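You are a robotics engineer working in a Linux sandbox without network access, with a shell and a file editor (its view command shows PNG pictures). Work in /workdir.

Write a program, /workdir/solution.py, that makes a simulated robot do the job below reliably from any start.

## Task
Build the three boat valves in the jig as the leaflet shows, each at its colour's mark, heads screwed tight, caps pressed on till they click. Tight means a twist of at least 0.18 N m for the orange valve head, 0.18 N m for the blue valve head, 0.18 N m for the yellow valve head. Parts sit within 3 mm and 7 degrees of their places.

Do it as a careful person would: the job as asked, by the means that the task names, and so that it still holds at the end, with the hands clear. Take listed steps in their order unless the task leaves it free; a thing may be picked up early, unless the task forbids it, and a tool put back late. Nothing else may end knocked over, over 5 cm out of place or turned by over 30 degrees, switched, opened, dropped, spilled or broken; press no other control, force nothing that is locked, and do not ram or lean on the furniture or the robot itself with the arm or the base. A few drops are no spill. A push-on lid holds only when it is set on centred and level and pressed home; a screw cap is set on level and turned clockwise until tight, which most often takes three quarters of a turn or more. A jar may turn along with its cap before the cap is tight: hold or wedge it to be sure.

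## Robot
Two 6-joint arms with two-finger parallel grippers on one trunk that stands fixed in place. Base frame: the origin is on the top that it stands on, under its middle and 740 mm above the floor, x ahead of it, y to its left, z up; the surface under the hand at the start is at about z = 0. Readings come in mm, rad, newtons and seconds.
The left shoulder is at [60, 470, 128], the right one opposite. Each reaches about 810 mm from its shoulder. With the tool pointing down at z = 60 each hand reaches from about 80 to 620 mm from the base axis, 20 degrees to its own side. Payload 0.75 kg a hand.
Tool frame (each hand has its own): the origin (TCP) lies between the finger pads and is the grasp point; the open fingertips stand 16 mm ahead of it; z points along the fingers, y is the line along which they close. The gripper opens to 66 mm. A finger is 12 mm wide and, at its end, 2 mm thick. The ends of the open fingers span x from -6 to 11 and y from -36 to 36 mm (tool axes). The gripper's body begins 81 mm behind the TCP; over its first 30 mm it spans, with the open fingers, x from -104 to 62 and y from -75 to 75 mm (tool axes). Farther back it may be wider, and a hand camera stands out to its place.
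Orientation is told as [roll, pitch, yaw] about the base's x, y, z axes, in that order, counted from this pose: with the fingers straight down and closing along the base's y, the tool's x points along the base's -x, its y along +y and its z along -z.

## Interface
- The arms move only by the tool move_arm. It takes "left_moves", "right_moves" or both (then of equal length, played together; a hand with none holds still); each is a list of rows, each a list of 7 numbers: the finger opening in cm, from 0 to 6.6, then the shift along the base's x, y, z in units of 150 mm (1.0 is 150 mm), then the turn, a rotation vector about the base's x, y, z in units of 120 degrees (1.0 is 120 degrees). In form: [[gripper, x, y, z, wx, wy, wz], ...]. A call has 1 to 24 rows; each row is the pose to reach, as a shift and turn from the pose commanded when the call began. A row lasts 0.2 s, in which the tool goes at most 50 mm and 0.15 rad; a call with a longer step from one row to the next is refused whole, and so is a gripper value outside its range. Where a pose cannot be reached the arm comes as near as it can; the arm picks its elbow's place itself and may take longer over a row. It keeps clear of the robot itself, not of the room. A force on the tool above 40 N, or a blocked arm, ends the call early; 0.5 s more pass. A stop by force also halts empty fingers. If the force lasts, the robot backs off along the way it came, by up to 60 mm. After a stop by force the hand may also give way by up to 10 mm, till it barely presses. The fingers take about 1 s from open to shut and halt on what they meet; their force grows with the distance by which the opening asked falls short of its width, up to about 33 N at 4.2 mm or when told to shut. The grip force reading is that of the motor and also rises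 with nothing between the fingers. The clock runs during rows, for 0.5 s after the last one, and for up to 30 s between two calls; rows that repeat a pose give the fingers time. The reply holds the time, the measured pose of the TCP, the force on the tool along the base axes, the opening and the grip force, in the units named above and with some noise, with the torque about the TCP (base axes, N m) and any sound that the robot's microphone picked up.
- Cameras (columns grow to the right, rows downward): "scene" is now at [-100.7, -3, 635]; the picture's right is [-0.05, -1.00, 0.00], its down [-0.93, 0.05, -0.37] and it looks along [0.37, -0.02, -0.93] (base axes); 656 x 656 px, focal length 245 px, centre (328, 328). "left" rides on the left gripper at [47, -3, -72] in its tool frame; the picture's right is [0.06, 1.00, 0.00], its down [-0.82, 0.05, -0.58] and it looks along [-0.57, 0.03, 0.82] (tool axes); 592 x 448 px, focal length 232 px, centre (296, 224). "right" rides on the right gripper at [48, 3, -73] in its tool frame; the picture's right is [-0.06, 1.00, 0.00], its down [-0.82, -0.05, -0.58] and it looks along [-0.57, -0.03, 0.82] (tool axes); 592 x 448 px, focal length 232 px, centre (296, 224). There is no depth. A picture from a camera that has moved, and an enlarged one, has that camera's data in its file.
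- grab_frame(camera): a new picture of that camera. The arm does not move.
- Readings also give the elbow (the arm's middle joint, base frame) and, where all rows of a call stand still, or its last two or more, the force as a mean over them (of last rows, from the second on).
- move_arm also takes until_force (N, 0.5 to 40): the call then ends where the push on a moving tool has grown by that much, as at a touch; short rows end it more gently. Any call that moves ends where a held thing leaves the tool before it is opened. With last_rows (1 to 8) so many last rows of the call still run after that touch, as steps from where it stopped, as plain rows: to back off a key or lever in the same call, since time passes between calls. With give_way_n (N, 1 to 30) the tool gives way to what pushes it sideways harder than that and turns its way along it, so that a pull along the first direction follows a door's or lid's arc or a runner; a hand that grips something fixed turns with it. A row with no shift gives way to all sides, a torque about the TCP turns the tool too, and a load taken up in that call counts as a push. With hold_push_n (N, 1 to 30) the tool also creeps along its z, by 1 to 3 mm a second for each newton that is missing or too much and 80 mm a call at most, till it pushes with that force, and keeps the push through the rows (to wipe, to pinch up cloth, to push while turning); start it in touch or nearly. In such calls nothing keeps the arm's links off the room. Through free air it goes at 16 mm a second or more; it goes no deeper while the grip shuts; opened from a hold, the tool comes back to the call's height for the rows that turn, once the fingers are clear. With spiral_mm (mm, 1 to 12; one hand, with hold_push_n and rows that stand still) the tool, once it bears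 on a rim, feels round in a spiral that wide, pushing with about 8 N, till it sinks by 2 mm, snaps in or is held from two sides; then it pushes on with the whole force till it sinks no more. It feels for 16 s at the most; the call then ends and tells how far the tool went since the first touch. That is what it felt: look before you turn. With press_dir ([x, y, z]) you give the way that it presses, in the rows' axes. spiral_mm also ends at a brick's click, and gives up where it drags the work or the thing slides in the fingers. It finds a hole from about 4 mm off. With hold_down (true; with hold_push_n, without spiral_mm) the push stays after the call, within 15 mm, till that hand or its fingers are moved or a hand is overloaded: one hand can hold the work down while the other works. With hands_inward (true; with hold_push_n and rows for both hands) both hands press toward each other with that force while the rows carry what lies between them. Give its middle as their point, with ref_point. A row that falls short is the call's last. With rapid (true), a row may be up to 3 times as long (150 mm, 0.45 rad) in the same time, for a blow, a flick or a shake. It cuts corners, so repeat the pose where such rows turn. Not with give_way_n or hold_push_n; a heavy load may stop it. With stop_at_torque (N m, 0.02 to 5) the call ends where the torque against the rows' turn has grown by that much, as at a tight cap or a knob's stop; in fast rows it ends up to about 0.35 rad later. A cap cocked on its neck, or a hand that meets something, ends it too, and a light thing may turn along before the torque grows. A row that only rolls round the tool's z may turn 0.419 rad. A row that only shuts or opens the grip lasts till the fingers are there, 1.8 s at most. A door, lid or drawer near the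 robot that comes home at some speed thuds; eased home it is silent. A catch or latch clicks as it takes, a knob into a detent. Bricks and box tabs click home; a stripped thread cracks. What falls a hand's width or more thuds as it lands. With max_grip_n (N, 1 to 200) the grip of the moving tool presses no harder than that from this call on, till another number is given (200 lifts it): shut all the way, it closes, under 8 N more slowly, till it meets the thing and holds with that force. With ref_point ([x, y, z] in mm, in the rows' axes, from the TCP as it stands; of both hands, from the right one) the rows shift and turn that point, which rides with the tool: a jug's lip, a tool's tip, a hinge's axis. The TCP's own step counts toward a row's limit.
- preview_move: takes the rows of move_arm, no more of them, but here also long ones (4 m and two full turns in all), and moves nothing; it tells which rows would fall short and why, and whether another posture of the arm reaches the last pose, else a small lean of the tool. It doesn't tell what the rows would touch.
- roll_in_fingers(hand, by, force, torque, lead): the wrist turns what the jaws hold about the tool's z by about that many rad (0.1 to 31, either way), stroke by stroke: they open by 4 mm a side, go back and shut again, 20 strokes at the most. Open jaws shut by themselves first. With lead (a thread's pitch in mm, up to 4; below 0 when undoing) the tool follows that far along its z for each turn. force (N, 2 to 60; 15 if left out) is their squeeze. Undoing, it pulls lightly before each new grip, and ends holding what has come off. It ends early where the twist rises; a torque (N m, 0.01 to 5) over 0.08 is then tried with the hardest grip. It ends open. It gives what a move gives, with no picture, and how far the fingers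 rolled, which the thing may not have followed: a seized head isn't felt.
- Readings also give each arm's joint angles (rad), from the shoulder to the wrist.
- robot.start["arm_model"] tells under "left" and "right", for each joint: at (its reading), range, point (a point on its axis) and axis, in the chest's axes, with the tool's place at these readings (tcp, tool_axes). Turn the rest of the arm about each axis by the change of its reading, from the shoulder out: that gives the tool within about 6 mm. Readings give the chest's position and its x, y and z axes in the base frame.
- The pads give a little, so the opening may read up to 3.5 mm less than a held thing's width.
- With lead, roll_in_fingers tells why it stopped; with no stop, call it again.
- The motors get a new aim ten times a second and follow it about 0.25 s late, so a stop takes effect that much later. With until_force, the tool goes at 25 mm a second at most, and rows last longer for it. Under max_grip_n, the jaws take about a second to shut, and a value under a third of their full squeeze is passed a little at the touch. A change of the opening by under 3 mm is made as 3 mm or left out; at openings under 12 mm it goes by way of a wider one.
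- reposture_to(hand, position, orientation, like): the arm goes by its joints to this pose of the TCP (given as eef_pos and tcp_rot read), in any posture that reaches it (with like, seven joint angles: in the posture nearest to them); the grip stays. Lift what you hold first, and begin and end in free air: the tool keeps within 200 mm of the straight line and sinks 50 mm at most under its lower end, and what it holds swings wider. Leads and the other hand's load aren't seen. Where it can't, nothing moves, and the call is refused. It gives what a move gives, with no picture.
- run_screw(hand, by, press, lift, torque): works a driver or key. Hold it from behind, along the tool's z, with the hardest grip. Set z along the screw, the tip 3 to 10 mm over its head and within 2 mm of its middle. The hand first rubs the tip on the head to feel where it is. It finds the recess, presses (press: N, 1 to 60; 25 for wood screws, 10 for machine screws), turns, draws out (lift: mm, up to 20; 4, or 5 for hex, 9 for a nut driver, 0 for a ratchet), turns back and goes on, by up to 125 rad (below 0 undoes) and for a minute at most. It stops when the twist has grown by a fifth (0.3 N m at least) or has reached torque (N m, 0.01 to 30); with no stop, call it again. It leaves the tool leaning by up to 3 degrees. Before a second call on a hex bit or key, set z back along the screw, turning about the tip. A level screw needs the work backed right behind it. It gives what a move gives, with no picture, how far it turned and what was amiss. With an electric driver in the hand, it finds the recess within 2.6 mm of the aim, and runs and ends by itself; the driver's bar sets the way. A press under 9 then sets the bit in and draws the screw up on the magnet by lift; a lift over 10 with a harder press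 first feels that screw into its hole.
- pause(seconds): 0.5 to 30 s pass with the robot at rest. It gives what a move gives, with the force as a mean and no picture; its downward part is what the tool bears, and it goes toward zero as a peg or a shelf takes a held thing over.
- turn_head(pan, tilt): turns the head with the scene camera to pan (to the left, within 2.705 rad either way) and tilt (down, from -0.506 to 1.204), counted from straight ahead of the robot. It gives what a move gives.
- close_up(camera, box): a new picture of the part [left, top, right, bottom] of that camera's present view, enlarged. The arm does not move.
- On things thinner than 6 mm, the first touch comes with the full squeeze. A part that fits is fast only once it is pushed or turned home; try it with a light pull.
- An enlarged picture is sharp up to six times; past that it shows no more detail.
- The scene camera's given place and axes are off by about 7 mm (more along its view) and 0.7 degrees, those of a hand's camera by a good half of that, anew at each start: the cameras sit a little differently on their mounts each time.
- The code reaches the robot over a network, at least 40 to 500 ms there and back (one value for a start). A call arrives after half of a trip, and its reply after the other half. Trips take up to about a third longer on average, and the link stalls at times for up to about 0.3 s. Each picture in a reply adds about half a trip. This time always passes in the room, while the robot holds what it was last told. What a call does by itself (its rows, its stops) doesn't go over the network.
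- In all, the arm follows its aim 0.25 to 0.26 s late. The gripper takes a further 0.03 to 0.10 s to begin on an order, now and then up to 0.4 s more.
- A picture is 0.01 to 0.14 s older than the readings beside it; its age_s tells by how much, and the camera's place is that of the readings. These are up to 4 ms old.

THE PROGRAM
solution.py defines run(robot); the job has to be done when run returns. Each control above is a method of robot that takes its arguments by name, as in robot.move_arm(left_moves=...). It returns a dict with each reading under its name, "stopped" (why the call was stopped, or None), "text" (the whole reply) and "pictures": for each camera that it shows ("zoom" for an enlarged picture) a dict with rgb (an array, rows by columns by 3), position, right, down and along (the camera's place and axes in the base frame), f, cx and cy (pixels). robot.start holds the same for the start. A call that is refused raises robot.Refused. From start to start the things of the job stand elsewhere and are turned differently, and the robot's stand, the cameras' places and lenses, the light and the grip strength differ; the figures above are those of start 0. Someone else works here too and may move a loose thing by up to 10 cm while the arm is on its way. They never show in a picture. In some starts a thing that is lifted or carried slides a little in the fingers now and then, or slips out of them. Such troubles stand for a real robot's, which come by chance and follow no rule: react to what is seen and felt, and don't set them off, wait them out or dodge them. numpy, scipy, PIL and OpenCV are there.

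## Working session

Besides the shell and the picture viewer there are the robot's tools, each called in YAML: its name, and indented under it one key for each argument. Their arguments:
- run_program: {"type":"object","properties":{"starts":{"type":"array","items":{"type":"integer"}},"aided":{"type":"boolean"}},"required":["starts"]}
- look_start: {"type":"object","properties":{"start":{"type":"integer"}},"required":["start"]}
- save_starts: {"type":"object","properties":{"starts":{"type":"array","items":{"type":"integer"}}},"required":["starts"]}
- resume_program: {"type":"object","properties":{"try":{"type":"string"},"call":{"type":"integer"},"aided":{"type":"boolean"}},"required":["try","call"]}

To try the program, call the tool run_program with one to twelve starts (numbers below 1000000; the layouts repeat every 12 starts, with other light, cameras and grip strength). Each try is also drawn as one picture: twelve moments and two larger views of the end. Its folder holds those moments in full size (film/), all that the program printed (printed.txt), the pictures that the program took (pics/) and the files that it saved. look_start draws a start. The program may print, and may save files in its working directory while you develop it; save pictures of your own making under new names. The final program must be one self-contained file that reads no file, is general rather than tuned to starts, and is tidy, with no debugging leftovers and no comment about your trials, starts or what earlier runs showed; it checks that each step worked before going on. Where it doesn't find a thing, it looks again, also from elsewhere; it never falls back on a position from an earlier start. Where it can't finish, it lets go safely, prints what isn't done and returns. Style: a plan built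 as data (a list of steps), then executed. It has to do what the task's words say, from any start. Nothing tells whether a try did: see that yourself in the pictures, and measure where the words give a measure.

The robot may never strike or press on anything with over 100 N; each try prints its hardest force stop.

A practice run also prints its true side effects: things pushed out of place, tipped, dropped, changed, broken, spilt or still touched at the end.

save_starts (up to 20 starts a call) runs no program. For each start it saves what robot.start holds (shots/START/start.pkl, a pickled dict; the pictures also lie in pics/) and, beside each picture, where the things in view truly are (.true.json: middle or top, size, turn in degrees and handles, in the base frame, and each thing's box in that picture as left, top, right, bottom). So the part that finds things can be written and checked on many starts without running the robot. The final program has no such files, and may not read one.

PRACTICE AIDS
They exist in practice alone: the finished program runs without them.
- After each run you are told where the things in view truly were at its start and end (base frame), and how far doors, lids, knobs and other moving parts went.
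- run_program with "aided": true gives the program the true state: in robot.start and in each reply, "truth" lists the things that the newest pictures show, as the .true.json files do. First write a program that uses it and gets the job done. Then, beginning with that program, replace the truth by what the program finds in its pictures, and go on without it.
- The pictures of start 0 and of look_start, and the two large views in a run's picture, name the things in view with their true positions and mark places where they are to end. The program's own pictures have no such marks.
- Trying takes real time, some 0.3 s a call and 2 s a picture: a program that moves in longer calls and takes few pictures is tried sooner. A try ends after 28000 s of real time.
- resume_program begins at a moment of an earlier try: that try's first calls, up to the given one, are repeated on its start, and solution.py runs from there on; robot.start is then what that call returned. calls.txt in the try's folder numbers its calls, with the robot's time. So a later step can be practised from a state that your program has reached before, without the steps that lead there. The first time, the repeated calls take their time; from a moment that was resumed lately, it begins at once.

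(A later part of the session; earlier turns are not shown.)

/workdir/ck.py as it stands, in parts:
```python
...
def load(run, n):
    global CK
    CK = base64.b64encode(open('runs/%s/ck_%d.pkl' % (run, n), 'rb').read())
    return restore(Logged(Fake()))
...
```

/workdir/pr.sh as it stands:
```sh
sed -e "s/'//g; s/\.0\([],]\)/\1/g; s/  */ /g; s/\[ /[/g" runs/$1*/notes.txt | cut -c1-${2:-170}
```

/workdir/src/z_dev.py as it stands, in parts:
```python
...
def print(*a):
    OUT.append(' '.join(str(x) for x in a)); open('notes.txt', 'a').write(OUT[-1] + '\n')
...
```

```bash
cd /workdir && cat src/e_look.py; cat src/z_dev.py; cat exp_base.py; cat mk.sh
```

```text
# ------------------------------------------------------------------ looking

KINDS_OF = {**{colour: ("base", "head", "cap") for colour in COLOURS}, "white": ("poppet",), "black": ("seal",)}


def shade_of(colour):
    """The mask that shows a part of this colour even where it lies on the dark jig."""
    return "rubber" if colour == "black" else colour


def spin_doubt(part, doubt):
    """Only a base shows how it is turned."""
    return doubt if part.kind == "base" else 1e-3


class Observer:
    """Takes pictures, and keeps the calibration and the room up to date from them."""

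    def __init__(self, robot):
        self.robot = robot
        self.arms = [Arm(robot, side) for side in ("left", "right")]
        self.calibration = Calibration(self.arms)
        self.room = Room(self.arms, self.calibration)
        self.balance, self.overview = {}, None

    def shot(self, name, picture, camera_now):
        shot = Shot(picture, camera_now, self.balance.get(name))
        self.balance[name] = shot.balance
        return shot

    def scene_shot(self, box=None):
        reply = self.robot.close_up(camera="scene", box=box) if box else self.robot.grab_frame(camera="scene")
        picture = reply["pictures"]["zoom" if box else "scene"]
        shot = self.shot("scene", picture, lambda: camera_of(picture) @ nudge(self.calibration.scene_error))
        shot.tell_rubber_from(self.calibration.jig)
        return shot

    def table_shot(self, xs, ys):
        """An enlarged picture of a part of the table."""
        pixels, size = self.overview.project([(x, y, 0) for x in xs for y in ys]), self.overview.size
        half = min(np.ptp(pixels, axis=0).max() / 2, size.min() / 2)
        middle = np.clip((pixels.min(0) + pixels.max(0)) / 2, half, size - half)
        return self.scene_shot([int(value) for value in (*(middle - half), *(middle + half))])

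    def hand_shot(self, arm, hide_fingers=True):
        picture = self.robot.grab_frame(camera=arm.side)["pictures"][arm.side]
        joints = arm.solve(camera_of(picture) @ inverse(arm.mount), arm.joints)
        arm.joints = joints = arm.joints if joints is None else joints
        shot = self.shot(arm.side, picture, lambda: arm.eye(joints))
        for loop in finger_outlines(arm.width) if hide_fingers else ():
            shot.block(shot.project(loop, arm.tool))
        shot.tell_rubber_from(self.calibration.jig)
        return shot

    def learn(self, shot, fit, true_pose, **options):
        """Calibrates on a thing fitted in a shot; true_pose(seen) tells where it must be.
        Returns where the thing is now seen, or None if the fit is not plausible."""
        relative = inverse(shot.camera) @ fit.pose

        def miss():
            seen = shot.camera_now() @ relative
            return change_of(inverse(seen) @ true_pose(seen))
        plausible = self.calibration.learn(miss, fit, **options)
        shot.camera = shot.camera_now()
        return shot.camera @ relative if plausible else None

    def learn_jig(self, shot, guess):
        """Calibrates on the jig in a shot. Returns whether it was seen."""
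        fit = shot.fit(jig_pieces(self.room.pocket_of), guess, [30, 30, 30, 0.1, 0.1, 0.1], (14, 12, 8, 5, 3, 2, 2))
        trace("jig", shot, fit)
        seen = fit.support > 0.5 and fit.count > 60
        return seen and self.learn(shot, fit, lambda _: self.calibration.jig) is not None

    def learn_fingers(self, arm):
        """Calibrates a hand's camera on its own fingers. Returns whether they were seen."""
        shot = self.hand_shot(arm, hide_fingers=False)
        fit = shot.fit(finger_edges(arm.width), arm.tool, [6, 6, 6, 0.006, 0.006, 0.006], (24, 16, 8, 4, 2))
        trace("fingers", shot, fit)
        return fit.support > 0.5 and self.learn(shot, fit, lambda _: arm.tool, noise=(0.1, 0.002)) is not None

    def find_jig(self):
        for tilt in (1.05, 1.2, 0.9):
            self.robot.turn_head(pan=0.0, tilt=tilt)
            self.overview = self.scene_shot()
            shot = self.table_shot((20, 700), (-330, 330))
            marks = marks_in(shot)
            if marks:
                pose, self.room.pocket_of = marks
                self.calibration.jig_place[:] = (*pose[:2, 3], 0, yaw_of(pose))
                if self.learn_jig(shot, pose):
                    self.overview.camera = self.overview.camera_now()
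                    self.room.leaflet, self.room.rail = table_ends(self.overview)
                    return
        raise Trouble("the jig is not to be seen")

    def unexplained(self, shot, shade):
        """A copy of a shot in which all that is known to have this shade is hidden."""
        rest = copy.copy(shot)
        rest.clear = shot.clear.copy()
        rest.hide([part for part in self.room.parts if part.likely and shade_of(part.colour) == shade])
        if shade in COLOURS:
            mark = rectangle(MARK_X, self.room.pocket_of[shade], *np.add(MARK_HALF, 1.5), JIG_TOP)
            rest.block(rest.project(mark, self.calibration.jig))
        return rest

    def take_in(self, shots):
        """Notes the parts that stand on the table, and where else patches of the parts' colours are."""
        self.room.add([Part(kind, colour, pose, score) for shot in shots for colour, kinds in KINDS_OF.items()
                       for score, kind, pose in shot.standing_parts(kinds, colour, self.room.on_free_table)])
        for shot in shots:
            for colour in KINDS_OF:
                rest = self.unexplained(shot, shade_of(colour))
                for place, size in rest.patches(shade_of(colour), 12):
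                    in_the_open = self.room.on_free_table(place[:2]) and rest.table_share(place[:2], 45) > 0.35
                    if size < 110 and (in_the_open or self.room.off_jig(place) < 25):
                        self.room.patches.append((colour, place))

    def survey(self, afresh=True):
        """Lists the loose parts that the scene camera sees."""
        if afresh:
            self.room.loose, self.room.patches = [], []
        self.take_in([self.table_shot((-100, 650), ys) for ys in ((170, 640), (-240, 240), (-640, -170))])
        note("survey", [(str(p), np.round(p.pose[:2, 3]).tolist(), round(p.score, 2)) for p in self.room.loose])
        note("patches", sorted({(c, *(np.round(p[:2] / 20) * 20).astype(int).tolist()) for c, p in self.room.patches}))

    def find_lying(self, shots, kind, colour, near):
        """The part of a kind that two shots show near a place, however it lies, or None."""
        shade, found = shade_of(colour), []
        pieces, doubt = part_pieces(kind, shade), [8, 8, 8, 0.25, 0.25, 0.3 if kind == "base" else 1e-3]
        first, second = (self.unexplained(shot, shade) for shot in shots)
        tried = []  # dev
        for place in first.crowds(shade, near, RADIUS[kind]):
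            floors = (0, JIG_TOP, JIG_TOP + 18) if self.room.off_jig(place) < 20 else (0,)
            guesses = first.lying_guesses(kind, shade, place, floors)
            guesses = ((score, pose) for score, pose in guesses if self.room.has_room(kind, pose))
            guesses = [(-score - second.match(kind, shade, pose, 6)[0], pose) for score, pose in islice(guesses, 80)]
            for pose in by_cost(guesses)[:30]:
                fits = [Fit(pose, 0, 0, 0)]
                for shot, reaches in zip(shots * 2, ((8, 5, 3), (10, 6, 4, 3), (4, 2), (3, 2))):
                    fits.append(shot.fit(pieces, fits[-1].pose, doubt, reaches, known=0.3 * fits[-1].weight))
                pose, support = fits[-1].pose, np.mean([fit.support for fit in fits[-2:]])
                cover = np.mean([shot.match(kind, shade, pose, 2)[0] for shot in (first, second)])
                part = Part(kind, colour, pose, 1.0)
                tried.append((round(sum(map(evidence, fits[-2:]))), np.round(carry(pose, (0, 0, HEIGHT[kind] / 2))).tolist(), round(tilt_of(pose) / DEG), round(cover, 2), round(support, 2), self.room.bears(part)))  # dev
                if cover > 0.2 and support > 0.62 and self.room.bears(part):
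                    found.append((-sum(map(evidence, fits[-2:])), part))
        note("lying", len(tried), sorted(tried, reverse=True)[:1])
        if not found:
            return None
        best = by_cost(found)[0]
        trace("lying " + str(best), shots[1], Fit(best.pose, best.score, 0, 0), pieces)
        if best.standing:
            best.pose = on_table(best.pose)
        return best

    def measure_lying(self, shot, part):
        """Measures a part that does not stand on the table in a hand's shot. Returns whether it is there."""
        pieces, up = part_pieces(part.kind, shade_of(part.colour)), np.r_[part.pose[2, :3], 0, 0, 0]
        doubt = [2, 2, 2, 0.04, 0.04, spin_doubt(part, 0.05)]
        fit = shot.fit(pieces, part.pose, doubt, (8, 5, 3, 2), known=2 * np.outer(up, up))
        trace("lying " + str(part), shot, fit, pieces)
        if fit.support > 0.45:
            part.pose = fit.pose
        return fit.support > 0.45

    def measure_standing(self, shot, part):
        """Measures a part on the table in a hand's shot. Returns whether it is there, the right way up."""
        score, pose = shot.match(part.kind, part.colour, part.pose, int(18 * shot.scale_at(part.pose[:3, 3])))
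        doubt = [4, 4, 3, 0.03, 0.03, spin_doubt(part, 0.3)]
        fit = shot.fit(part.pieces, pose, doubt, (8, 5, 3, 2))
        trace("%.2f %s" % (score, part), shot, fit, part.pieces)
        if score < 0.5 or fit.support < 0.5:
            return False
        if part.kind != "seal":
            flipped = shot.fit(part.pieces, lifted(pose, HEIGHT[part.kind]) @ POINT_DOWN, doubt, (8, 5, 3, 2))
            note("flipped", part.kind, round(evidence(fit)), round(evidence(flipped)), round(flipped.support, 2))
            if evidence(flipped) > 0.88 * evidence(fit):
                return False
        seen = self.learn(shot, fit, on_table, rows=slice(2, 5), noise=(1.0, 0.01))
        if seen is None:
            return False
        fit = shot.fit(part.pieces, on_table(seen), [4, 4, 0.2, 0.003, 0.003, spin_doubt(part, 0.3)], (3, 2))
        part.pose = on_table(fit.pose)
        return True

    @staticmethod
    def measure_held(shot, arm):
        """Measures how a part sits in the fingers, and hides it in the shot.
        Returns how far it is from where it was taken to be."""
        part, before = arm.part, arm.held
        doubt = [2, 2, 0.7, 0.008, 0.008, spin_doubt(part, 0.06)]
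        fit = shot.fit(part.pieces, arm.tool @ arm.held, doubt, (10, 6, 4, 2, 2))
        trace("held " + str(part), shot, fit, part.pieces)
        note("held change", gap(arm.held, inverse(arm.tool) @ fit.pose), arm.width)
        if fit.support < 0.45:
            return np.inf
        arm.held, part.pose = inverse(arm.tool) @ fit.pose, fit.pose
        shot.hide([part])
        return np.linalg.norm(gap(before, arm.held)[:3])

    def measure_pocket(self, shot, colour):
        """Where a pocket's floor is as this shot has it."""
        clear, doubt = shot.clear.copy(), [4, 4, 2, 0.005, 0.005, 0.01]
        shot.hide(self.room.parts)
        fit = shot.fit(jig_pieces(self.room.pocket_of), self.calibration.jig, doubt, (10, 8, 5, 3, 2))
        trace("jig", shot, fit)
        shot.clear = clear
        if fit.support < 0.5 or fit.count < 40:
            raise Trouble("the jig is not to be seen")
        return fit.pose @ inverse(self.calibration.jig) @ self.room.pocket(colour)

    def measure_valve(self, shot, colour):
        """Where a valve's foot is as this shot has it: that of its base, or else its pocket's floor."""
        built, foot = self.room.built[colour], self.measure_pocket(shot, colour)
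        note("jig off", gap(self.room.pocket(colour), foot))
        if not built:
            return foot
        pieces = valve_pieces(built)
        fit = shot.fit(pieces, foot, [1.5, 1.5, 0.1, 0.002, 0.002, 0.04], (6, 4, 3, 2))
        trace(colour + " base", shot, fit, pieces)
        note("base off", gap(foot, fit.pose))
        askew = apart(foot, fit.pose) > 2.3 or abs(yaw_of(inverse(foot) @ fit.pose)) > 3.3 * DEG
        if fit.support < 0.45 or (askew and not built[0].seated):
            raise Askew(f"the {colour} valve does not look as it should")
        return fit.pose

    @staticmethod
    def measure_top(shot, part, foot):
        """How a part sits on its valve, as a pose over the foot, or None if it is not there."""
        neck, fits = shot.outline(SHAPES["base"][-1], foot), []
        starts = [(height, 0, 0) for height in np.arange(SEAT[part.kind], ENTRY[part.kind] + 1, 4)]
        if part.kind == "seal":
            starts += [(REST["seal"] - 17 * tilt, tilt, way) for tilt in (0.14, 0.3) for way in np.arange(6) * 60 * DEG]
        sway = 0.15 if part.kind == "seal" else 0.03
        doubt = [0.5, 0.5, 4, sway, sway, 1e-3]
        for height, tilt, way in starts:
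            pose = guess = foot @ frame((0, 0, height), turn((tilt * np.sin(way), -tilt * np.cos(way), 0)))
            for reaches in ((5, 3), (3, 2)):
                edges = shot.edges(part.pieces, pose)
                x, y, z = carry(inverse(foot) @ pose, edges.points).T
                seen = (z > NECK_TOP - 1) | (np.hypot(x, y) < 8)
                seen |= depth_inside(neck, shot.project(edges.points, pose)) < -2.5
                fit = shot.fit(Edges(*(rows[seen] for rows in edges)), guess, doubt, reaches, pose)
                pose = fit.pose
            fits.append(fit)
        fit = max(fits, key=lambda fit: fit.support * min(fit.count, 90))
        trace("top " + str(part), shot, fit, part.pieces)
        note("top", (inverse(foot) @ fit.pose)[:3, 3], stack(foot[:3, 3]))
        return inverse(foot) @ fit.pose if fit.support > (0.7 if part.kind == "poppet" else 0.45) else None


# ---- development wrapper
import pickle, time, traceback
from PIL import Image
np.set_printoptions(precision=2, suppress=True, linewidth=190)
LOG = []; DEV = {'n': 0, 'k': 0}
class Logged:
    def __init__(s, robot):
        s.r = robot; s.start = robot.start; s.Refused = robot.Refused; s.truth = robot.start.get('truth'); s.last = robot.start; DEV['robot'] = s
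    def __getattr__(s, name):
        def call(**kw):
            r = getattr(s.r, name)(**kw); DEV['n'] += 1
            if r.get('truth'): s.truth = r['truth']
            if 'time' in r: s.last = r
            for p in r.get('pictures', {}).values(): DEV['pic'] = p
            LOG.append(dict(n=DEV['n'], call=name, args=kw, reply={k: v for k, v in r.items() if k != 'pictures'}))
            if r.get('stopped'): note('STOPPED', r['stopped'])
            if 'time' in r:
                rest = r['text'].split('head pan, tilt:')[-1].split('\n')[1:]
                rest = [l for l in rest if not l.startswith('stops so far')]
                if rest: note('TEXT', rest)
            return r
        return call
def dump():
    if 'CK' not in globals(): pickle.dump(DEV['robot'].start, open('start.pkl', 'wb'))
    pickle.dump(LOG, open('log.pkl', 'wb')); pickle.dump(SHOTS, open('shots.pkl', 'wb'))
OUT = []
def print(*a):
    OUT.append(' '.join(str(x) for x in a)); open('notes.txt', 'a').write(OUT[-1] + '\n')
def note(*a):
    a = [x * [1, 1, 1, 1 / DEG, 1 / DEG, 1 / DEG] if isinstance(x, np.ndarray) and x.shape == (6,) else x for x in a]
    print('[%d]' % DEV['n'], *a)
def trace(tag, shot, fit, pieces=None):
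    DEV['k'] += 1
    extra = ''
    T = DEV['robot'].truth
    if T and pieces is not None:
        T = T['things'] if isinstance(T, dict) else T
        w = tag.split(); c = [t for t in T if t['name'].split()[0] == w[-2:][0] and t['name'].split()[-1] == w[-1]]
        if c:
            m = carry(fit.pose, (0, 0, HEIGHT[w[-1]] / 2)); t = min(c, key=lambda t: np.linalg.norm(t['centre'] - m))
            extra = 'TRUE %s yaw %s tilt %s err %s' % (t['centre'], t['yaw'], t.get('tilt'), m - t['centre'])
    note('#%d' % DEV['k'], tag, 'sup %.2f n %d' % (fit.support, fit.count), fit.pose[:3, 3], 'yaw %.1f tilt %.1f' % (yaw_of(fit.pose) / DEG, tilt_of(fit.pose) / DEG), extra)
    im = np.clip(shot.rgb * (0.6 + 0.4 * shot.clear[..., None]), 0, 255).astype(np.uint8)
    try:
        e = finger_edges(66) if tag == 'fingers' else shot.edges(pieces or jig_pieces(DEV['B'].room.pocket_of), fit.pose)
        for p in shot.project(e.points, fit.pose):
            if abs(p).max() < 3000: cv2.circle(im, (int(p[0] * 16 - 8), int(p[1] * 16 - 8)), 12, (255, 0, 255), -1, cv2.LINE_AA, 4)
    except Exception as x: print('trace', x)
    Image.fromarray(im).save('t%03d.jpg' % DEV['k'], quality=88)
def show_state(B):
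    for a in B.arms: print(a.side, 'offsets', a.offsets / DEG, 'mount', a.mount_error * [1, 1, 1, 57.3, 57.3, 57.3], 'play', a.play * 1000)
    print('scene', B.calibration.scene_error * [1, 1, 1, 57.3, 57.3, 57.3], 'jig', B.calibration.jig_place * [1, 1, 1, 57.3])
    print('leaflet', None if B.room.leaflet is None else (B.room.leaflet[:2, 3], round(yaw_of(B.room.leaflet) / DEG, 1)), 'rail', B.room.rail)
    print('loose', [(str(p), np.round(p.pose[:2, 3]).tolist()) for p in B.room.loose])

def checkpoint(B):
    d = dict(arms=[{k: v for k, v in a.__dict__.items() if k not in ('robot', 'part', 'reply')} for a in B.arms],
             parts=[a.part and a.part.__dict__ for a in B.arms], state=B.calibration.state, root=B.calibration.root,
             loose=[p.__dict__ for p in B.room.loose], built={c: [p.__dict__ for p in v] for c, v in B.room.built.items()},
             room={k: getattr(B.room, k) for k in ('pocket_of', 'leaflet', 'rail', 'misses', 'patches')}, lost=B.lost and B.lost.__dict__, upset=B.upset, balance=B.balance, n=DEV['n'], k=DEV['k'],
             last={k: v for k, v in DEV['robot'].last.items() if k != 'pictures'},
             over=dict(camera=B.overview.camera, focal=B.overview.focal, centre=B.overview.centre, size=B.overview.size))
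    pickle.dump(d, open('ck_%d.pkl' % DEV['n'], 'wb'))
def restore(robot):
    import base64
    d = pickle.loads(base64.b64decode(CK)); B = Builder.__new__(Builder); B.robot = robot; B.arms = []
    def part(p):
        o = Part.__new__(Part); o.score = 1; o.seated = p['kind'] != 'seal' or p['pose'][2, 3] < 35; o.__dict__.update(p); return o
    for a, p in zip(d['arms'], d['parts']):
        A = Arm.__new__(Arm); A.__dict__.update(a); A.clicked = False; A.clockwise = -np.sign(A.axes[5, 2]); A.robot = robot; A.part = p and part(p); A.reply = d['last']; B.arms.append(A)
    B.calibration = Calibration(B.arms); B.calibration.state[:] = d['state']; B.calibration.root = d['root']
    B.room = Room(B.arms, B.calibration); B.room.__dict__.update(d['room']); B.room.loose = [part(p) for p in d['loose']]
    B.room.built = {c: [part(p) for p in v] for c, v in d['built'].items()}; B.balance = d['balance']; B.lost = d.get('lost') and part(d['lost']); B.upset = d.get('upset', True)
    B.overview = Shot.__new__(Shot); B.overview.__dict__.update(d['over']); DEV.update(n=d['n'], k=d['k'], B=B); robot.last = d['last']
    return B
def tr(kind, near):
    c = [t for t in DEV['robot'].truth if t['name'].endswith(kind)]
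    if not c: return None
    t = min(c, key=lambda t: np.linalg.norm(np.array(t['centre'][:2]) - near[:2])); return t['centre'], t['tilt'], t['yaw'], t['foot_top_z']
def force(arm):
    return arm.reading('mean force') if arm.side + '_mean force' in arm.reply else arm.reading('contact_force')
def stack(near):
    if not DEV['robot'].truth: return ''
    return [(t['name'].split()[-1], t['centre'], t['yaw'], t['tilt']) for t in DEV['robot'].truth if np.hypot(*(np.array(t['centre'][:2]) - near[:2])) < 30]
def history(first, side, near, kinds):
    for e in LOG:
        r = e['reply']
        if e['n'] > first and r.get('truth') and side + '_eef_pos' in r:
            print(e['n'], r[side + '_eef_pos'], r[side + '_grip_width'], r[side + '_grip_force'], r[side + '_contact_force'], r.get('heard') or '',
                  [(t['name'].split()[-1], t['centre'], t['tilt']) for t in r['truth'] if t['name'].split()[-1] in kinds and np.hypot(*(np.array(t['centre'][:2]) - near[:2])) < 30])
SHOTS = []
_hand_shot = Observer.hand_shot
def hand_shot_logged(self, arm, *a, **k):
    shot = _hand_shot(self, arm, *a, **k); p = DEV['pic']
    SHOTS.append(dict(n=DEV['n'], k=DEV['k'], png=cv2.imencode('.png', np.asarray(p['rgb'], np.uint8))[1], pic={k: p[k] for k in ('f', 'cx', 'cy')}, camera=shot.camera.copy(),
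                      balance=shot.balance, tool=arm.tool, width=arm.width, side=arm.side, truth=DEV['robot'].truth, jig=self.calibration.jig, pocket_of=dict(self.room.pocket_of),
                      part=arm.part and dict(arm.part.__dict__), held=arm.held.copy(), loose=[dict(p.__dict__) for p in self.room.loose],
                      built={c: [dict(p.__dict__) for p in v] for c, v in self.room.built.items()}))
    return shot
Observer.hand_shot = hand_shot_logged
def run(robot):
    import builtins
    robot = Logged(robot); t0 = time.time()
    try:
        B = DEV['B'] = Builder(robot); B.prepare(); show_state(B)
        B.work_through(PLAN[:3])
    except Exception: print(traceback.format_exc())
    dump()
    builtins.print('\n'.join([l[:150] for l in OUT if l.startswith(('The ', 'Clearing', 'Trace'))][-14:]), 'calls %d real %.0f' % (DEV['n'], time.time() - t0))
# usage: mk.sh [exp file] [checkpoint]
cat src/[a-f]_*.py src/z_dev.py ${1:-exp.py} > solution.py
if [ -n "$2" ]; then echo "CK='$(base64 -w0 $2)'" >> solution.py; fi
python3 -c "import ast;ast.parse(open('solution.py').read())"
```

```bash
cd /workdir && sh pr.sh 042_start200 200 | head -150; for i in 200 201 202 203 204 205 206 207 208 209 210 211; do echo "== $i"; cat runs/041_start$i/printed.txt | head -30; done
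```

```text
[0] travel left 152 1
[1] travel right 152 1
[5] #1 jig sup 1.00 n 365 [164.47 -107.14 8.86] yaw 0.1 tilt 0.6 
[8] survey [(yellow base, [307, -89], 0.95), (blue cap, [229, -322], 0.94), (orange head, [323, -264], 0.94), (blue head, [59, -268], 0.94), (white poppet, [140, 240], 0.94), (yellow head, [143, -310]
[8] patches [(black, 140, -560), (white, 0, -40), (white, 0, 40), (white, 60, 0), (white, 140, 40), (white, 160, -200), (white, 160, -100), (white, 160, 0)]
[9] #2 fingers sup 0.97 n 64 [326.6 473.54 239.27] yaw 0.1 tilt 178.8 
[9] travel left 63 1
[12] #3 jig sup 0.99 n 288 [170.71 -105.07 2.87] yaw 1.0 tilt 0.9 
[12] travel left 50 1
[14] #4 jig sup 0.97 n 389 [169.56 -100.53 -0.49] yaw 0.0 tilt 0.4 
[14] travel left 36 1
[17] #5 jig sup 0.78 n 318 [168.94 -98.42 -0.58] yaw 0.2 tilt 0.4 
[17] travel left 56 1
[19] #6 jig sup 0.76 n 192 [165.5 -100.56 0.92] yaw 0.4 tilt 0.6 
[19] travel left 65 1
[21] #7 jig sup 0.98 n 168 [167.14 -100.05 0.86] yaw 0.6 tilt 0.7 
[21] travel left 23 1
[24] #8 jig sup 0.96 n 322 [166.2 -99.64 0.42] yaw 0.6 tilt 0.3 
[24] travel left 46 1
[26] #9 fingers sup 1.00 n 64 [326.97 -475.39 234.05] yaw -0.0 tilt 179.5 
[26] travel right 129 1
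[28] #10 jig sup 0.96 n 277 [171.45 -95.42 3.45] yaw -1.0 tilt 1.2 
[28] travel right 53 1
[30] #11 jig sup 0.97 n 391 [166.42 -99.95 -0.1 ] yaw 0.7 tilt 0.2 
[30] travel right 42 1
[33] #12 jig sup 0.91 n 298 [164.39 -103.58 -1.08] yaw 0.5 tilt 0.4 
[33] travel right 60 1
[35] #13 jig sup 0.78 n 162 [160.27 -100.55 1.5 ] yaw -0.1 tilt 1.0 
[35] travel right 29 1
[38] #14 jig sup 0.90 n 305 [160.23 -102.46 0.78] yaw -0.1 tilt 0.6 
[38] travel right 55 1
[42] survey [(yellow base, [298, -88], 0.95), (blue cap, [220, -321], 0.94), (yellow head, [135, -309], 0.94), (blue head, [50, -266], 0.94), (orange head, [314, -263], 0.94), (white poppet, [132, 242
[42] patches [(white, -20, -40), (white, -20, 40), (white, 40, 0), (white, 120, 40), (white, 160, -200), (white, 160, -100), (white, 160, 0)]
left offsets [0.57 0.06 0.03 0.36 0.75 -0.37] mount [-0.67 1.42 4.02 -0.01 0.22 0.16] play [3. 11. 6. 2.2 1.5 1.5]
right offsets [1.32 -0.04 0.27 0.06 0.78 0.1 ] mount [2.84 -0.22 1.99 -0.03 -0.39 0.01] play [3. 11. 6. 2.2 1.5 1.5]
scene [-1.33 7.4 5.11 0.11 -0.39 0.28] jig [161.89 -100.75 0.08 0.06]
leaflet (array([413.61, -160. ]), np.float64(8.4)) rail 635.0
loose [(yellow base, [298, -88]), (blue cap, [220, -321]), (yellow head, [135, -309]), (blue head, [50, -266]), (orange head, [314, -263]), (white poppet, [132, 242]), (blue base, [138, 112]), (yellow
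[42] ===== base orange
[43] preview 
[43] fetch orange base left True slant 0
[43] travel left 38 1
[45] #15 0.91 orange base sup 0.92 n 168 [377.5 399.54 -0.97] yaw -5.9 tilt 0.7 TRUE [381, 403, 17] yaw 173.0 tilt 0 err [-3.71 -3.48 -0.97]
[45] flipped base 147 -27 0.11
[47] #16 0.97 orange base sup 0.83 n 228 [377.6 399.26 -0.76] yaw -6.5 tilt 0.5 TRUE [381, 403, 17] yaw 173.0 tilt 0 err [-3.54 -3.8 -0.76]
[47] flipped base 170 -34 0.09
[52] press 3.0/0/-1/1.6 2.3/0/1/0.3 1.7/0/1/0.6 -0.4/0/-1/0.4
[54] gripped 33.8 22.5
[55] #17 held orange base sup 0.77 n 218 [376.83 398.15 -0.29] yaw -7.2 tilt 0.4 TRUE [380, 402, 17] yaw 173.0 tilt 0 err [-3.29 -3.88 -0.29]
[55] held change [0.32 0.26 0.39 -0.24 -0.32 0.26] 33.8
[55] tips [0.19 -0.23 23.74]
[57] preview 
[57] travel left 27 3
[61] #18 held orange base sup 0.80 n 219 [162.41 -3.41 36.32] yaw -89.3 tilt 0.4 TRUE [172, -2, 54] yaw 91.0 tilt 1 err [-9.62 -1.51 -0.68]
[61] held change [0.12 0. -0. -0.02 0.21 -0.32] 33.8
[61] #19 jig sup 0.88 n 308 [160.71 -100.29 0.23] yaw 0.0 tilt 0.0 
[61] jig off [-1.2 0.47 0.01 -0.01 0. -0.02]
[65] press 2.1/0/-3/0.9 0.5/0/-2/0.5 0.4/0/-1/0.3
[78] press 8.5/0/-1/0.5 6.0/0/-1/0.1 3.7/0/0/0.7 3.5/0/-1/0.7 2.2/0/-1/0.7 0.7/0/-0/1.1 0.7/0/-1/0.9 0.7/0/-3/0.9 0.7/0/-2/0.9 0.7/0/0/0.9 0.6/1/4/0.9 0.6/3/5/0.9 0.6/5/2/0.9
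[79] set orange base 0.628480478417849
[83] #20 jig sup 0.90 n 350 [160.72 -100.4 0.55] yaw 0.0 tilt 0.1 
[83] jig off [-1.15 0.37 0.3 -0.03 0.09 -0.03]
[83] #21 orange base sup 0.77 n 209 [160.34 -6.52 13.45] yaw 88.1 tilt 0.1 TRUE [170, -5, 30] yaw 90.0 tilt 0 err [-9.64 -1.5 0.45]
[83] base off [-0.35 -1.13 -0.05 -0.04 -0.05 -1.96]
[83] ===== base blue
[83] travel left 25 1
[86] preview 
[86] fetch blue base right False slant 8
[86] travel right 23 3
[89] #22 0.88 blue base sup 0.72 n 193 [129.61 114.8 2.14] yaw 140.9 tilt 0.5 TRUE [146, 114, 17] yaw 141.0 tilt 0 err [-16.47 0.67 2.14]
[89] flipped base 110 -22 0.17
[91] #23 0.93 blue base sup 0.71 n 240 [129.35 114.85 1.43] yaw 140.9 tilt 0.6 TRUE [146, 114, 17] yaw 141.0 tilt 0 err [-16.58 0.67 1.43]
[91] flipped base 135 -28 0.15
[93] press -0.5/0/-2/2.7
[104] press 3.9/0/-2/0.9 4.0/0/-1/0.8 4.8/0/-2/0.6 3.2/0/-2/0.5 2.2/0/-2/0.2 1.9/0/-1/1.0 2.0/0/-1/1.7 1.9/0/-1/1.5 -4.9/0/-2/1.5
[107] press 0.4/0/-2/0.2
[109] gripped 34.2 21.9
[110] #24 held blue base sup 0.78 n 217 [128.67 115.1 1.2 ] yaw 140.6 tilt 0.1 TRUE [145, 114, 17] yaw 141.0 tilt 0 err [-16.29 1.08 1.2 ]
[110] held change [-1.78 -0.25 -0.99 -0.15 -0.06 0.19] 34.2
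[110] tips [-0.7 2.29 19.81]
[113] preview 
[113] spot [315. -360.] 1.4787793334710982e-06
[113] travel right 27 1
[123] press 11.2/0/-0/0.8 8.7/0/0/0.5 6.0/0/-1/0.5 4.5/0/0/0.4 2.7/0/-0/0.5 1.8/3/8/1.2
[128] preview 
[128] fetch blue base right True slant 0
[128] travel right 24 1
[130] #25 0.95 blue base sup 0.79 n 187 [316.35 -359.89 -2.58] yaw 87.6 tilt 0.3 TRUE [322, -364, 17] yaw 87.0 tilt 0 err [-5.74 4.14 -2.58]
[130] flipped base 129 -11 0.25
[132] #26 0.96 blue base sup 0.82 n 218 [316.36 -359.35 -1.68] yaw 87.9 tilt 0.5 TRUE [322, -364, 17] yaw 87.0 tilt 0 err [-5.77 4.62 -1.68]
[132] flipped base 158 -16 0.23
[137] press 5.0/0/1/1.1 3.8/0/0/0.7 1.1/0/1/0.3 -0.3/0/0/1.4
[139] gripped 33.8 22.5
[140] #27 held blue base sup 0.76 n 214 [316.87 -360.92 -1.45] yaw 87.3 tilt 0.3 TRUE [323, -366, 17] yaw 87.0 tilt 0 err [-6.22 5.1 -1.45]
[140] held change [-0.83 -0.33 1.67 0.16 -0.24 0.82] 33.8
[140] tips [-0.03 0.64 24.9 ]
[142] preview 
[142] travel right 28 3
[145] #28 held blue base sup 0.64 n 215 [163.35 -100.76 35.35] yaw 89.6 tilt 0.3 TRUE [174, -102, 52] yaw 90.0 tilt 0 err [-10.75 1.22 0.35]
[145] held change [-0.02 -0.11 0.13 -0.05 -0.1 0.26] 33.8
[145] #29 jig sup 0.98 n 326 [159.34 -98.54 0.49] yaw 0.1 tilt 0.0 
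[145] jig off [-3.09 1.83 0.29 -0.02 -0.01 0. ]
[150] press 3.8/0/-1/1.7 2.1/0/-2/1.3 0.5/0/-1/0.3 0.1/0/-1/0.6
[158] press 8.3/0/-0/0.7 6.7/0/-1/1.0 3.5/0/-1/0.2 0.9/0/-0/0.4 0.8/0/2/0.2 0.7/1/5/0.1 0.5/4/4/0.1 0.5/7/7/0.1
[159] set blue base 0.48986526656618423
[163] #30 jig sup 0.95 n 353 [159.59 -99.02 0.8 ] yaw 0.0 tilt 0.0 
[163] jig off [-2.84 1.35 0.6 -0.04 -0. -0.03]
[163] #31 blue base sup 0.71 n 195 [159.1 -99.46 13.8 ] yaw 89.6 tilt 0.1 TRUE [169, -100, 30] yaw 90.0 tilt 0 err [-9.91 0.55 0.8 ]
[163] base off [-0.49 -0.45 -0.01 0. -0.04 -0.37]
[163] ===== base yellow
[164] preview 
[164] fetch yellow base right True slant 0
[164] travel right 24 1
[166] #32 0.93 yellow base sup 0.84 n 189 [295.71 -83.81 -0.52] yaw -4.4 tilt 0.4 TRUE [307, -88, 17] yaw 176.0 tilt 0 err [-11.39 4.11 -0.52]
[166] flipped base 144 -8 0.28
[168] #33 0.98 yellow base sup 0.82 n 222 [294.91 -83.93 -0.01] yaw -4.2 tilt 0.2 TRUE [307, -88, 17] yaw 176.0 tilt 0 err [-12.12 4.04 -0.01]
[168] flipped base 162 -15 0.24
[173] press 2.0/0/-1/2.1 1.3/0/-0/1.7 1.2/0/-1/1.4 0.2/0/-1/0.2
[175] gripped 34.0 22.1
[176] #34 held yellow base sup 0.77 n 213 [294.97 -83.46 -0.44] yaw -4.2 tilt 0.1 TRUE [307, -88, 17] yaw 176.0 tilt 0 err [-12.05 4.52 -0.44]
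[176] held change [-1.66 -0.29 0.37 -0.01 -0.05 0.03] 34.0
[176] tips [-0.77 -0.96 23.32]
[178] preview 
[178] travel right 15 1
[181] #35 held yellow base sup 0.89 n 212 [161.25 -200.64 35.05] yaw 90.3 tilt 0.6 TRUE [170, -199, 52] yaw -90.0 tilt 1 err [-8.72 -1.46 0.05]
[181] held change [-0.04 0.08 -0.17 -0.03 0.03 0.06] 34.0
[181] #36 jig sup 0.91 n 132 [160.95 -101.72 0.09] yaw 0.1 tilt 0.1 
[181] jig off [-1.43 -1.33 -0.18 0.03 0.07 -0. ]
[185] press 2.8/0/-2/1.0 1.0/0/-1/1.3 0.1/0/-0/0.9
[190] press 7.7/0/5/1.2 7.4/4/5/1.4 6.7/7/6/1.6 5.9/10/7/2.6 5.7/14/10/2.7
[191] set yellow base 5.679602267063288
The yellow valves base, attempt 1: the yellow base does not go into place
[194] preview 
[194] spot [300. -165.] 1.9090959104164224e-06
[194] travel right 18 1
[205] press 14.0/0/0/0.8 11.6/0/-0/1.5 8.7/0/-2/1.6 7.6/0/-0/0.8 5.7/0/-0/0.7 3.8/0/0/0.4 2.8/2/4/0.2 2.7/5/11/0.3
[209] travel right 26 1
[213] survey [(yellow base, [301, -170], 0.94), (blue cap, [220, -320], 0.94), (yellow head, [135, -308], 0.94), (white poppet, [132, 242], 0.94), (blue head, [50, -266], 0.94), (orange head, [315, -2
[213] patches [(black, -80, 0), (white, -20, -40), (white, -20, 40), (white, 40, 0), (white, 120, 40), (white, 160, -200)]
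[214] preview 
[214] fetch yellow base right True slant 0
[214] travel right 33 1
[216] #37 0.95 yellow base sup 0.81 n 186 [299.64 -165.7 -0.99] yaw 165.9 tilt 0.2 TRUE [309, -170, 17] yaw 166.0 tilt 0 err [-9.41 4.26 -0.99]
[216] flipped base 134 -10 0.25
[218] #38 0.97 yellow base sup 0.84 n 219 [299.18 -165.77 -0.33] yaw 165.7 tilt 0.4 TRUE [309, -170, 17] yaw 166.0 tilt 0 err [-9.93 4.15 -0.33]
[218] flipped base 166 -14 0.24
[222] press 4.6/0/1/0.2 2.6/0/-0/0.5 -0.1/0/-2/1.7
[224] gripped 33.8 21.9
[225] #39 held yellow base sup 0.78 n 207 [298.39 -164.99 -0.65] yaw 166.0 tilt 0.0 TRUE [309, -169, 17] yaw 166.0 tilt 0 err [-10.61 4.01 -0.65]
[225] held change [-1.4 -0.29 0.46 0.05 -0.04 -0.37] 33.8
== 200
The yellow valve's base, attempt 1: the yellow base does not go into place
The yellow valve's base, attempt 2: the yellow base does not go into place
The yellow valve's base, attempt 3: the yellow base does not go into place
The yellow valve's base, attempt 4: the yellow base does not go into place
The yellow valve's base, attempt 5: the yellow base does not go into place
The yellow valve's base, attempt 6: the yellow base does not go into place
The yellow valve's base, attempt 7: the yellow base does not go into place
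All three valves are built.
== 201
All three valves are built.
== 202
The blue valve's base, attempt 1: the blue base does not go into place
All three valves are built.
== 203
The blue valve's seal, attempt 1: the left hand was stopped: stopped in row 4 (left hand): the held thing left the tool; the commanded pose is now the measured one
The orange valve's head, attempt 1: the left hand was stopped: stopped in row 4 (left hand): the held thing left the tool; the commanded pose is now the measured one
The blue valve's head, attempt 1: the blue head has slid in the fingers
All three valves are built.
== 204
The yellow valve's poppet, attempt 1: the white poppet is not where it was
The orange valve's seal, attempt 1: the black seal has slid in the fingers
The orange valve's seal, attempt 2: the right hand was stopped: stopped in row 8 (right hand): the held thing left the tool; the commanded pose is now the measured one
The orange valve's seal, attempt 3: the black seal is not where it was
All three valves are built.
== 205
All three valves are built.
== 206
The blue valve's base, attempt 1: the blue base is not where it was
The yellow valve's base, attempt 1: the fingers missed the yellow base
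The yellow valve's base, attempt 2: the fingers missed the yellow base
The yellow valve's base, attempt 3: the fingers missed the yellow base
The yellow valve's base, attempt 4: the fingers missed the yellow base
The yellow valve's base, attempt 5: the fingers missed the yellow base
The yellow valve's base, attempt 6: the fingers missed the yellow base
All three valves are built.
== 207
All three valves are built.
== 208
The orange valve's base, attempt 1: the orange base is not where it was
All three valves are built.
== 209
The yellow valve's base, attempt 1: the yellow base has slid in the fingers
The yellow valve's seal, attempt 1: the black seal has slid in the fingers
The orange valve's head, attempt 1: the left hand was stopped: stopped in row 4 (left hand): the held thing left the tool; the commanded pose is now the measured one
The blue valve's cap, attempt 1: the blue cap has slid in the fingers
All three valves are built.
== 210
All three valves are built.
== 211
All three valves are built.
```

```bash
cd /workdir && cat hist.py; python3 - <<'E'
import pickle, numpy as np
np.set_printoptions(precision=3, suppress=True, linewidth=200)
L = pickle.load(open('runs/042_start200/log.pkl','rb'))
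for e in L:
    r = e['reply']
    if 177 <= e['n'] <= 193 or 226 <= e['n'] <= 242:
        t = [x for x in (r.get('truth') or []) if x['name'].startswith('yellow') and x['name'].endswith('base')]
        print(e['n'], e['call'], r.get('right_eef_pos'), r.get('right_joint angles'), r.get('right_contact_force'), t and (t[0]['centre'], t[0]['yaw'], t[0]['tilt']))
E
```

```text
import pickle, sys, numpy as np
run, a, b, side = sys.argv[1], int(sys.argv[2]), int(sys.argv[3]), sys.argv[4]
near = np.array([float(sys.argv[5]), float(sys.argv[6])])
L = pickle.load(open('runs/%s/log.pkl' % run, 'rb'))
for e in L:
    r = e['reply']
    if a <= e['n'] <= b and side + '_eef_pos' in r:
        rows = e['args'].get(side + '_moves')
        last = np.round(np.array(rows[-1]) * [10, 150, 150, 150, 120, 120, 120], 1).tolist() if rows else ''
        T = r.get('truth') or []
        print(e['n'], '%.1f' % r['time'], len(rows or []), last, '|', r[side + '_eef_pos'], r[side + '_grip_width'], r[side + '_contact_force'], r[side + '_torque'][2], 'j6 %.3f' % r[side + '_joint angles'][6], r.get('heard') or '',
              [(t['name'].split()[-1][0], t['centre'], int(t['yaw']), t['tilt']) for t in T if np.hypot(*(np.array(t['centre'][:2]) - near)) < 35 and t['name'].split()[-1] in sys.argv[7:]])
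177 move_arm [305.8, -86.8, 81.5] [1.002, 0.401, 0.0, 1.51, -0.003, 1.229, -0.023] [-0.1, 0.7, -4.0] ([305.0, -91.0, 58.0], 176.0, 1)
178 preview_move None None None ([305.0, -91.0, 58.0], 176.0, 1)
179 move_arm [170.4, -189.9, 114.5] [1.197, -0.122, 0.0, 2.101, -0.002, 1.148, -1.475] [2.1, 4.0, -0.2] ([173.0, -193.0, 91.0], -90.0, 0)
180 move_arm [167.3, -195.9, 75.7] [1.199, -0.079, 0.0, 2.197, -0.003, 1.011, -1.478] [0.4, 0.2, 1.5] ([170.0, -199.0, 52.0], -90.0, 1)
181 grab_frame None None None ([170.0, -199.0, 52.0], -90.0, 1)
182 move_arm [167.7, -192.3, 68.7] [1.199, -0.061, 0.0, 2.206, 0.002, 0.972, -1.478] [0.8, 0.1, 1.6] ([171.0, -195.0, 45.0], -90.0, 0)
183 move_arm [166.4, -194.5, 65.5] [1.201, -0.061, 0.0, 2.218, 0.0, 0.963, -1.475] [0.8, 3.6, -0.7] ([169.0, -198.0, 42.0], -90.0, 0)
184 move_arm [166.1, -196.1, 63.7] [1.201, -0.061, 0.0, 2.225, 0.002, 0.956, -1.478] [0.0, 0.4, 0.8] ([169.0, -199.0, 40.0], -90.0, 0)
185 move_arm [167.9, -195.2, 62.8] [1.199, -0.059, 0.0, 2.227, -0.003, 0.948, -1.47] [0.0, -0.2, 1.2] ([171.0, -198.0, 39.0], -90.0, 0)
186 move_arm [166.1, -194.5, 60.4] [1.204, -0.051, 0.0, 2.227, -0.003, 0.944, -1.473] [-0.4, -1.1, 6.1] ([169.0, -198.0, 37.0], -90.0, 0)
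187 move_arm [166.2, -194.1, 60.1] [1.204, -0.051, 0.0, 2.229, -0.002, 0.941, -1.477] [-1.2, -1.3, 6.1] ([169.0, -197.0, 37.0], -90.0, 0)
188 move_arm [166.3, -193.8, 59.4] [1.199, -0.051, 0.0, 2.231, 0.007, 0.934, -1.484] [0.7, 3.7, 7.4] ([169.0, -197.0, 36.0], -90.0, 1)
189 move_arm [166.4, -192.7, 58.6] [1.199, -0.047, 0.0, 2.231, 0.01, 0.927, -1.487] [-0.5, 4.7, 8.5] ([169.0, -196.0, 35.0], -90.0, 0)
190 move_arm [166.3, -192.6, 58.4] [1.203, -0.047, 0.0, 2.232, 0.005, 0.925, -1.477] [2.0, 6.8, 11.7] ([169.0, -196.0, 35.0], -90.0, 0)
191 move_arm [166.3, -192.6, 58.4] [1.203, -0.047, 0.0, 2.232, 0.005, 0.925, -1.477] [0.8, 6.3, 3.5] ([169.0, -196.0, 35.0], -90.0, 0)
192 move_arm [166.4, -198.7, 77.1] [1.196, -0.098, 0.0, 2.213, 0.002, 1.002, -1.475] [0.0, 0.6, -4.2] ([169.0, -202.0, 54.0], -90.0, 1)
193 close_up None None None ([169.0, -202.0, 54.0], -90.0, 1)
226 move_arm [308.8, -167.9, 86.7] [0.883, 0.194, 0.0, 1.805, -0.003, 1.133, 0.124] [-0.1, 0.2, -3.7] ([308.0, -170.0, 63.0], 166.0, 0)
227 preview_move None None None ([309.0, -170.0, 63.0], 166.0, 0)
228 move_arm [171.0, -193.5, 111.5] [1.19, -0.12, 0.0, 2.11, 0.0, 1.147, -1.384] [1.5, 4.0, -0.8] ([172.0, -196.0, 87.0], -90.0, 1)
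229 move_arm [167.3, -195.8, 74.9] [1.199, -0.075, 0.0, 2.197, -0.003, 1.009, -1.379] [0.0, 1.3, 1.5] ([169.0, -199.0, 51.0], -90.0, 1)
230 grab_frame None None None ([169.0, -199.0, 51.0], -90.0, 1)
231 move_arm [168.0, -192.8, 69.7] [1.199, -0.063, 0.0, 2.204, 0.0, 0.979, -1.381] [0.1, 0.9, 1.0] ([170.0, -196.0, 46.0], -90.0, 0)
232 move_arm [168.0, -197.5, 66.5] [1.192, -0.068, 0.0, 2.222, 0.003, 0.97, -1.384] [1.2, 4.5, -1.3] ([169.0, -200.0, 43.0], -90.0, 0)
233 move_arm [168.2, -196.4, 65.2] [1.192, -0.068, 0.0, 2.227, 0.003, 0.953, -1.384] [-0.4, -0.7, 0.7] ([170.0, -199.0, 41.0], -90.0, 1)
234 move_arm [167.3, -197.4, 63.3] [1.196, -0.061, 0.0, 2.227, -0.002, 0.958, -1.379] [-0.5, -2.6, -0.8] ([169.0, -200.0, 39.0], -90.0, 0)
235 move_arm [167.0, -195.2, 74.8] [1.203, -0.082, 0.0, 2.206, -0.003, 0.993, -1.372] [-0.3, -0.8, -4.5] ([169.0, -198.0, 51.0], -90.0, 0)
236 move_arm [167.8, -196.2, 69.4] [1.194, -0.07, 0.0, 2.213, 0.003, 0.981, -1.386] [-0.5, 0.7, 1.0] ([170.0, -199.0, 45.0], -90.0, 0)
237 move_arm [167.9, -196.9, 68.4] [1.192, -0.07, 0.0, 2.217, 0.003, 0.979, -1.386] [0.5, 1.1, 2.3] ([169.0, -200.0, 44.0], -90.0, 0)
238 move_arm [168.0, -196.8, 66.8] [1.194, -0.068, 0.0, 2.224, 0.0, 0.965, -1.381] [0.8, 0.7, 1.5] ([170.0, -200.0, 42.0], -90.0, 0)
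239 move_arm [167.9, -196.5, 65.0] [1.194, -0.065, 0.0, 2.224, 0.0, 0.962, -1.381] [0.0, -0.5, 1.4] ([170.0, -200.0, 41.0], -90.0, 0)
240 move_arm [167.9, -196.4, 64.2] [1.196, -0.065, 0.0, 2.227, 0.0, 0.955, -1.389] [0.5, 1.5, 1.2] ([170.0, -199.0, 40.0], -90.0, 0)
241 move_arm [167.3, -195.9, 63.0] [1.196, -0.059, 0.0, 2.227, 0.003, 0.951, -1.386] [0.1, -1.2, -0.1] ([169.0, -198.0, 39.0], -90.0, 0)
242 move_arm [167.8, -195.0, 60.9] [1.194, -0.056, 0.0, 2.231, 0.005, 0.937, -1.384] [-0.2, 0.9, 5.1] ([169.0, -198.0, 37.0], -90.0, 1)
```

```bash
cd /workdir && grep -n "held yellow base\|jig off\|set yellow\|#.* jig sup" runs/042_start200/notes.txt | tail -32 | cut -c1-200; cat src/d_room.py | sed -n 1,70p
```

```text
62:[83] jig off [-1.15  0.37  0.3  -0.03  0.09 -0.03]
101:[145] #29 jig sup 0.98 n 326 [159.34 -98.54   0.49] yaw 0.1 tilt 0.0 
102:[145] jig off [-3.09  1.83  0.29 -0.02 -0.01  0.  ]
106:[163] #30 jig sup 0.95 n 353 [159.59 -99.02   0.8 ] yaw 0.0 tilt 0.0 
107:[163] jig off [-2.84  1.35  0.6  -0.04 -0.   -0.03]
120:[176] #34 held yellow base sup 0.77 n 213 [294.97 -83.46  -0.44] yaw -4.2 tilt 0.1 TRUE [307.0, -88.0, 17.0] yaw 176.0 tilt 0 err [-12.05   4.52  -0.44]
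125:[181] #35 held yellow base sup 0.89 n 212 [ 161.25 -200.64   35.05] yaw 90.3 tilt 0.6 TRUE [170.0, -199.0, 52.0] yaw -90.0 tilt 1 err [-8.72 -1.46  0.05]
127:[181] #36 jig sup 0.91 n 132 [ 160.95 -101.72    0.09] yaw 0.1 tilt 0.1 
128:[181] jig off [-1.43 -1.33 -0.18  0.03  0.07 -0.  ]
131:[191] set yellow base 5.679602267063288
149:[225] #39 held yellow base sup 0.78 n 207 [ 298.39 -164.99   -0.65] yaw 166.0 tilt 0.0 TRUE [309.0, -169.0, 17.0] yaw 166.0 tilt 0 err [-10.61   4.01  -0.65]
154:[230] #40 held yellow base sup 0.88 n 207 [ 160.13 -199.92   33.88] yaw -89.6 tilt 0.7 TRUE [169.0, -199.0, 51.0] yaw -90.0 tilt 1 err [-8.87 -0.73 -0.12]
156:[230] #41 jig sup 0.89 n 137 [ 160.65 -101.77    0.44] yaw 0.1 tilt 0.1 
157:[230] jig off [-1.68 -1.37  0.01  0.09  0.07  0.01]
161:[247] set yellow base 6.770956324394099
179:[280] #44 held yellow base sup 0.80 n 216 [ 298.42 -166.39   -0.57] yaw 0.2 tilt 0.2 TRUE [308.0, -171.0, 17.0] yaw 180.0 tilt 0 err [-9.66  4.61 -0.57]
184:[285] #45 held yellow base sup 0.84 n 216 [ 162.65 -199.78   35.63] yaw 90.3 tilt 0.9 TRUE [172.0, -198.0, 53.0] yaw -90.0 tilt 1 err [-9.33 -1.51 -0.38]
186:[285] #46 jig sup 0.76 n 138 [ 160.5  -101.87    0.06] yaw 0.0 tilt 0.1 
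187:[285] jig off [-1.88 -1.44 -0.37  0.07  0.08 -0.03]
190:[294] set yellow base 6.033576457416089
208:[328] #49 held yellow base sup 0.80 n 214 [ 297.57 -165.94   -0.42] yaw -0.1 tilt 0.3 TRUE [308.0, -170.0, 17.0] yaw 179.0 tilt 0 err [-10.52   4.07  -0.42]
213:[333] #50 held yellow base sup 0.89 n 215 [ 160.97 -199.19   34.65] yaw 90.1 tilt 0.6 TRUE [170.0, -198.0, 52.0] yaw -90.0 tilt 1 err [-9.08 -1.03 -0.36]
215:[333] #51 jig sup 0.78 n 153 [ 160.38 -101.9     0.22] yaw 0.1 tilt 0.1 
216:[333] jig off [-1.93 -1.46 -0.2   0.05  0.06  0.  ]
219:[345] set yellow base 5.706708307115555
245:[389] #55 held yellow base sup 0.77 n 206 [ 360.51 -194.55   -0.68] yaw 6.6 tilt 0.3 TRUE [371.0, -199.0, 17.0] yaw -173.0 tilt 0 err [-10.48   4.36  -0.68]
250:[394] #56 held yellow base sup 0.80 n 207 [ 163.28 -197.81   34.29] yaw -90.0 tilt 0.6 TRUE [171.0, -199.0, 51.0] yaw 90.0 tilt 0 err [-7.69  1.36  0.28]
252:[394] #57 jig sup 0.97 n 265 [161.52 -99.21   0.9 ] yaw 0.1 tilt 0.4 
253:[394] jig off [-0.63  1.36  1.11 -0.36  0.05  0.07]
257:[415] set yellow base -0.9259849448007174
258:[419] #58 jig sup 0.92 n 264 [161.83 -99.3    0.27] yaw 0.1 tilt 0.2 
259:[419] jig off [-0.33  1.23  0.15 -0.16  0.19  0.04]


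# ------------------------------------------------------------------ calibration

class Calibration:
    """What is known of the joints' offsets, the cameras' mounts and the jig's place.
    Every fit of a thing in a picture adds to it."""

    def __init__(self, arms):
        arm_doubt = [0.03, 0.02, 0.02, 0.05, 0.05, 0.05, 5, 5, 7, 0.006, 0.006, 0.006]
        self.doubt = np.r_[arm_doubt * 2, 6, 6, 10, 0.012, 0.012, 0.012, 500, 500, 0.4, 1]
        self.root, self.state = np.diag(1 / self.doubt), np.zeros(34)
        self.scene_error, self.jig_place = self.state[24:30], self.state[30:]
        for arm, first in zip(arms, (0, 12)):
            arm.offsets, arm.mount_error = self.state[first:first + 6], self.state[first + 6:first + 12]

    @property
    def jig(self):
        return upright(*self.jig_place)

    def learn(self, miss, fit, rows=slice(0, 6), noise=(0.3, 0.002)):
        """Adjusts the state so that miss(), the error of a fitted pose in its own axes, gets small.
        Returns whether the fit was plausible; if not, nothing changes."""
        spread = np.linalg.inv(fit.weight + 1e-4 * np.eye(6)) + np.diag(np.repeat(noise, 3) ** 2)
        whiten, known = np.linalg.inv(np.linalg.cholesky(spread[rows, rows])), self.state.copy()

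        def misses(state):
            self.state[:] = state
            return np.r_[whiten @ miss()[rows], self.root @ (state - known)]
        result = least_squares(misses, known, x_scale=self.doubt, method="lm", max_nfev=300)
        plausible = result.cost < 25
        self.state[:] = result.x if plausible else known
        if plausible:
            self.root = np.linalg.qr(result.jac, mode="r")
        return plausible


# ------------------------------------------------------------------ what stands in the room

class Part:
    """A part, and how well it matched its picture. On a valve, seated tells that it was seen in its final place."""

    def __init__(self, kind, colour, pose, score):
        self.kind, self.colour, self.pose, self.score, self.seated = kind, colour, pose, score, False

    def __str__(self):
        return f"{self.colour} {self.kind}"

    @property
    def likely(self):
        return self.score > (0.6 if self.kind == "seal" else 0.7)

    @property
    def pieces(self):
        return part_pieces(self.kind, self.colour)

    @property
    def points(self):
        return carry(self.pose, part_points(self.kind))

    @property
    def standing(self):
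        return tilt_of(self.pose) < 5 * DEG and abs(self.pose[2, 3]) < 4

    @property
    def posts(self):
        """Upright cylinders (x, y, radius, top) that hold the part."""
        clouds = [carry(self.pose, np.vstack(piece.loops)) for piece in SHAPES[self.kind]]
        return [(*cloud.mean(0)[:2], np.hypot(*(cloud - cloud.mean(0))[:, :2].T).max(), cloud[:, 2].max())
                for cloud in clouds]
```

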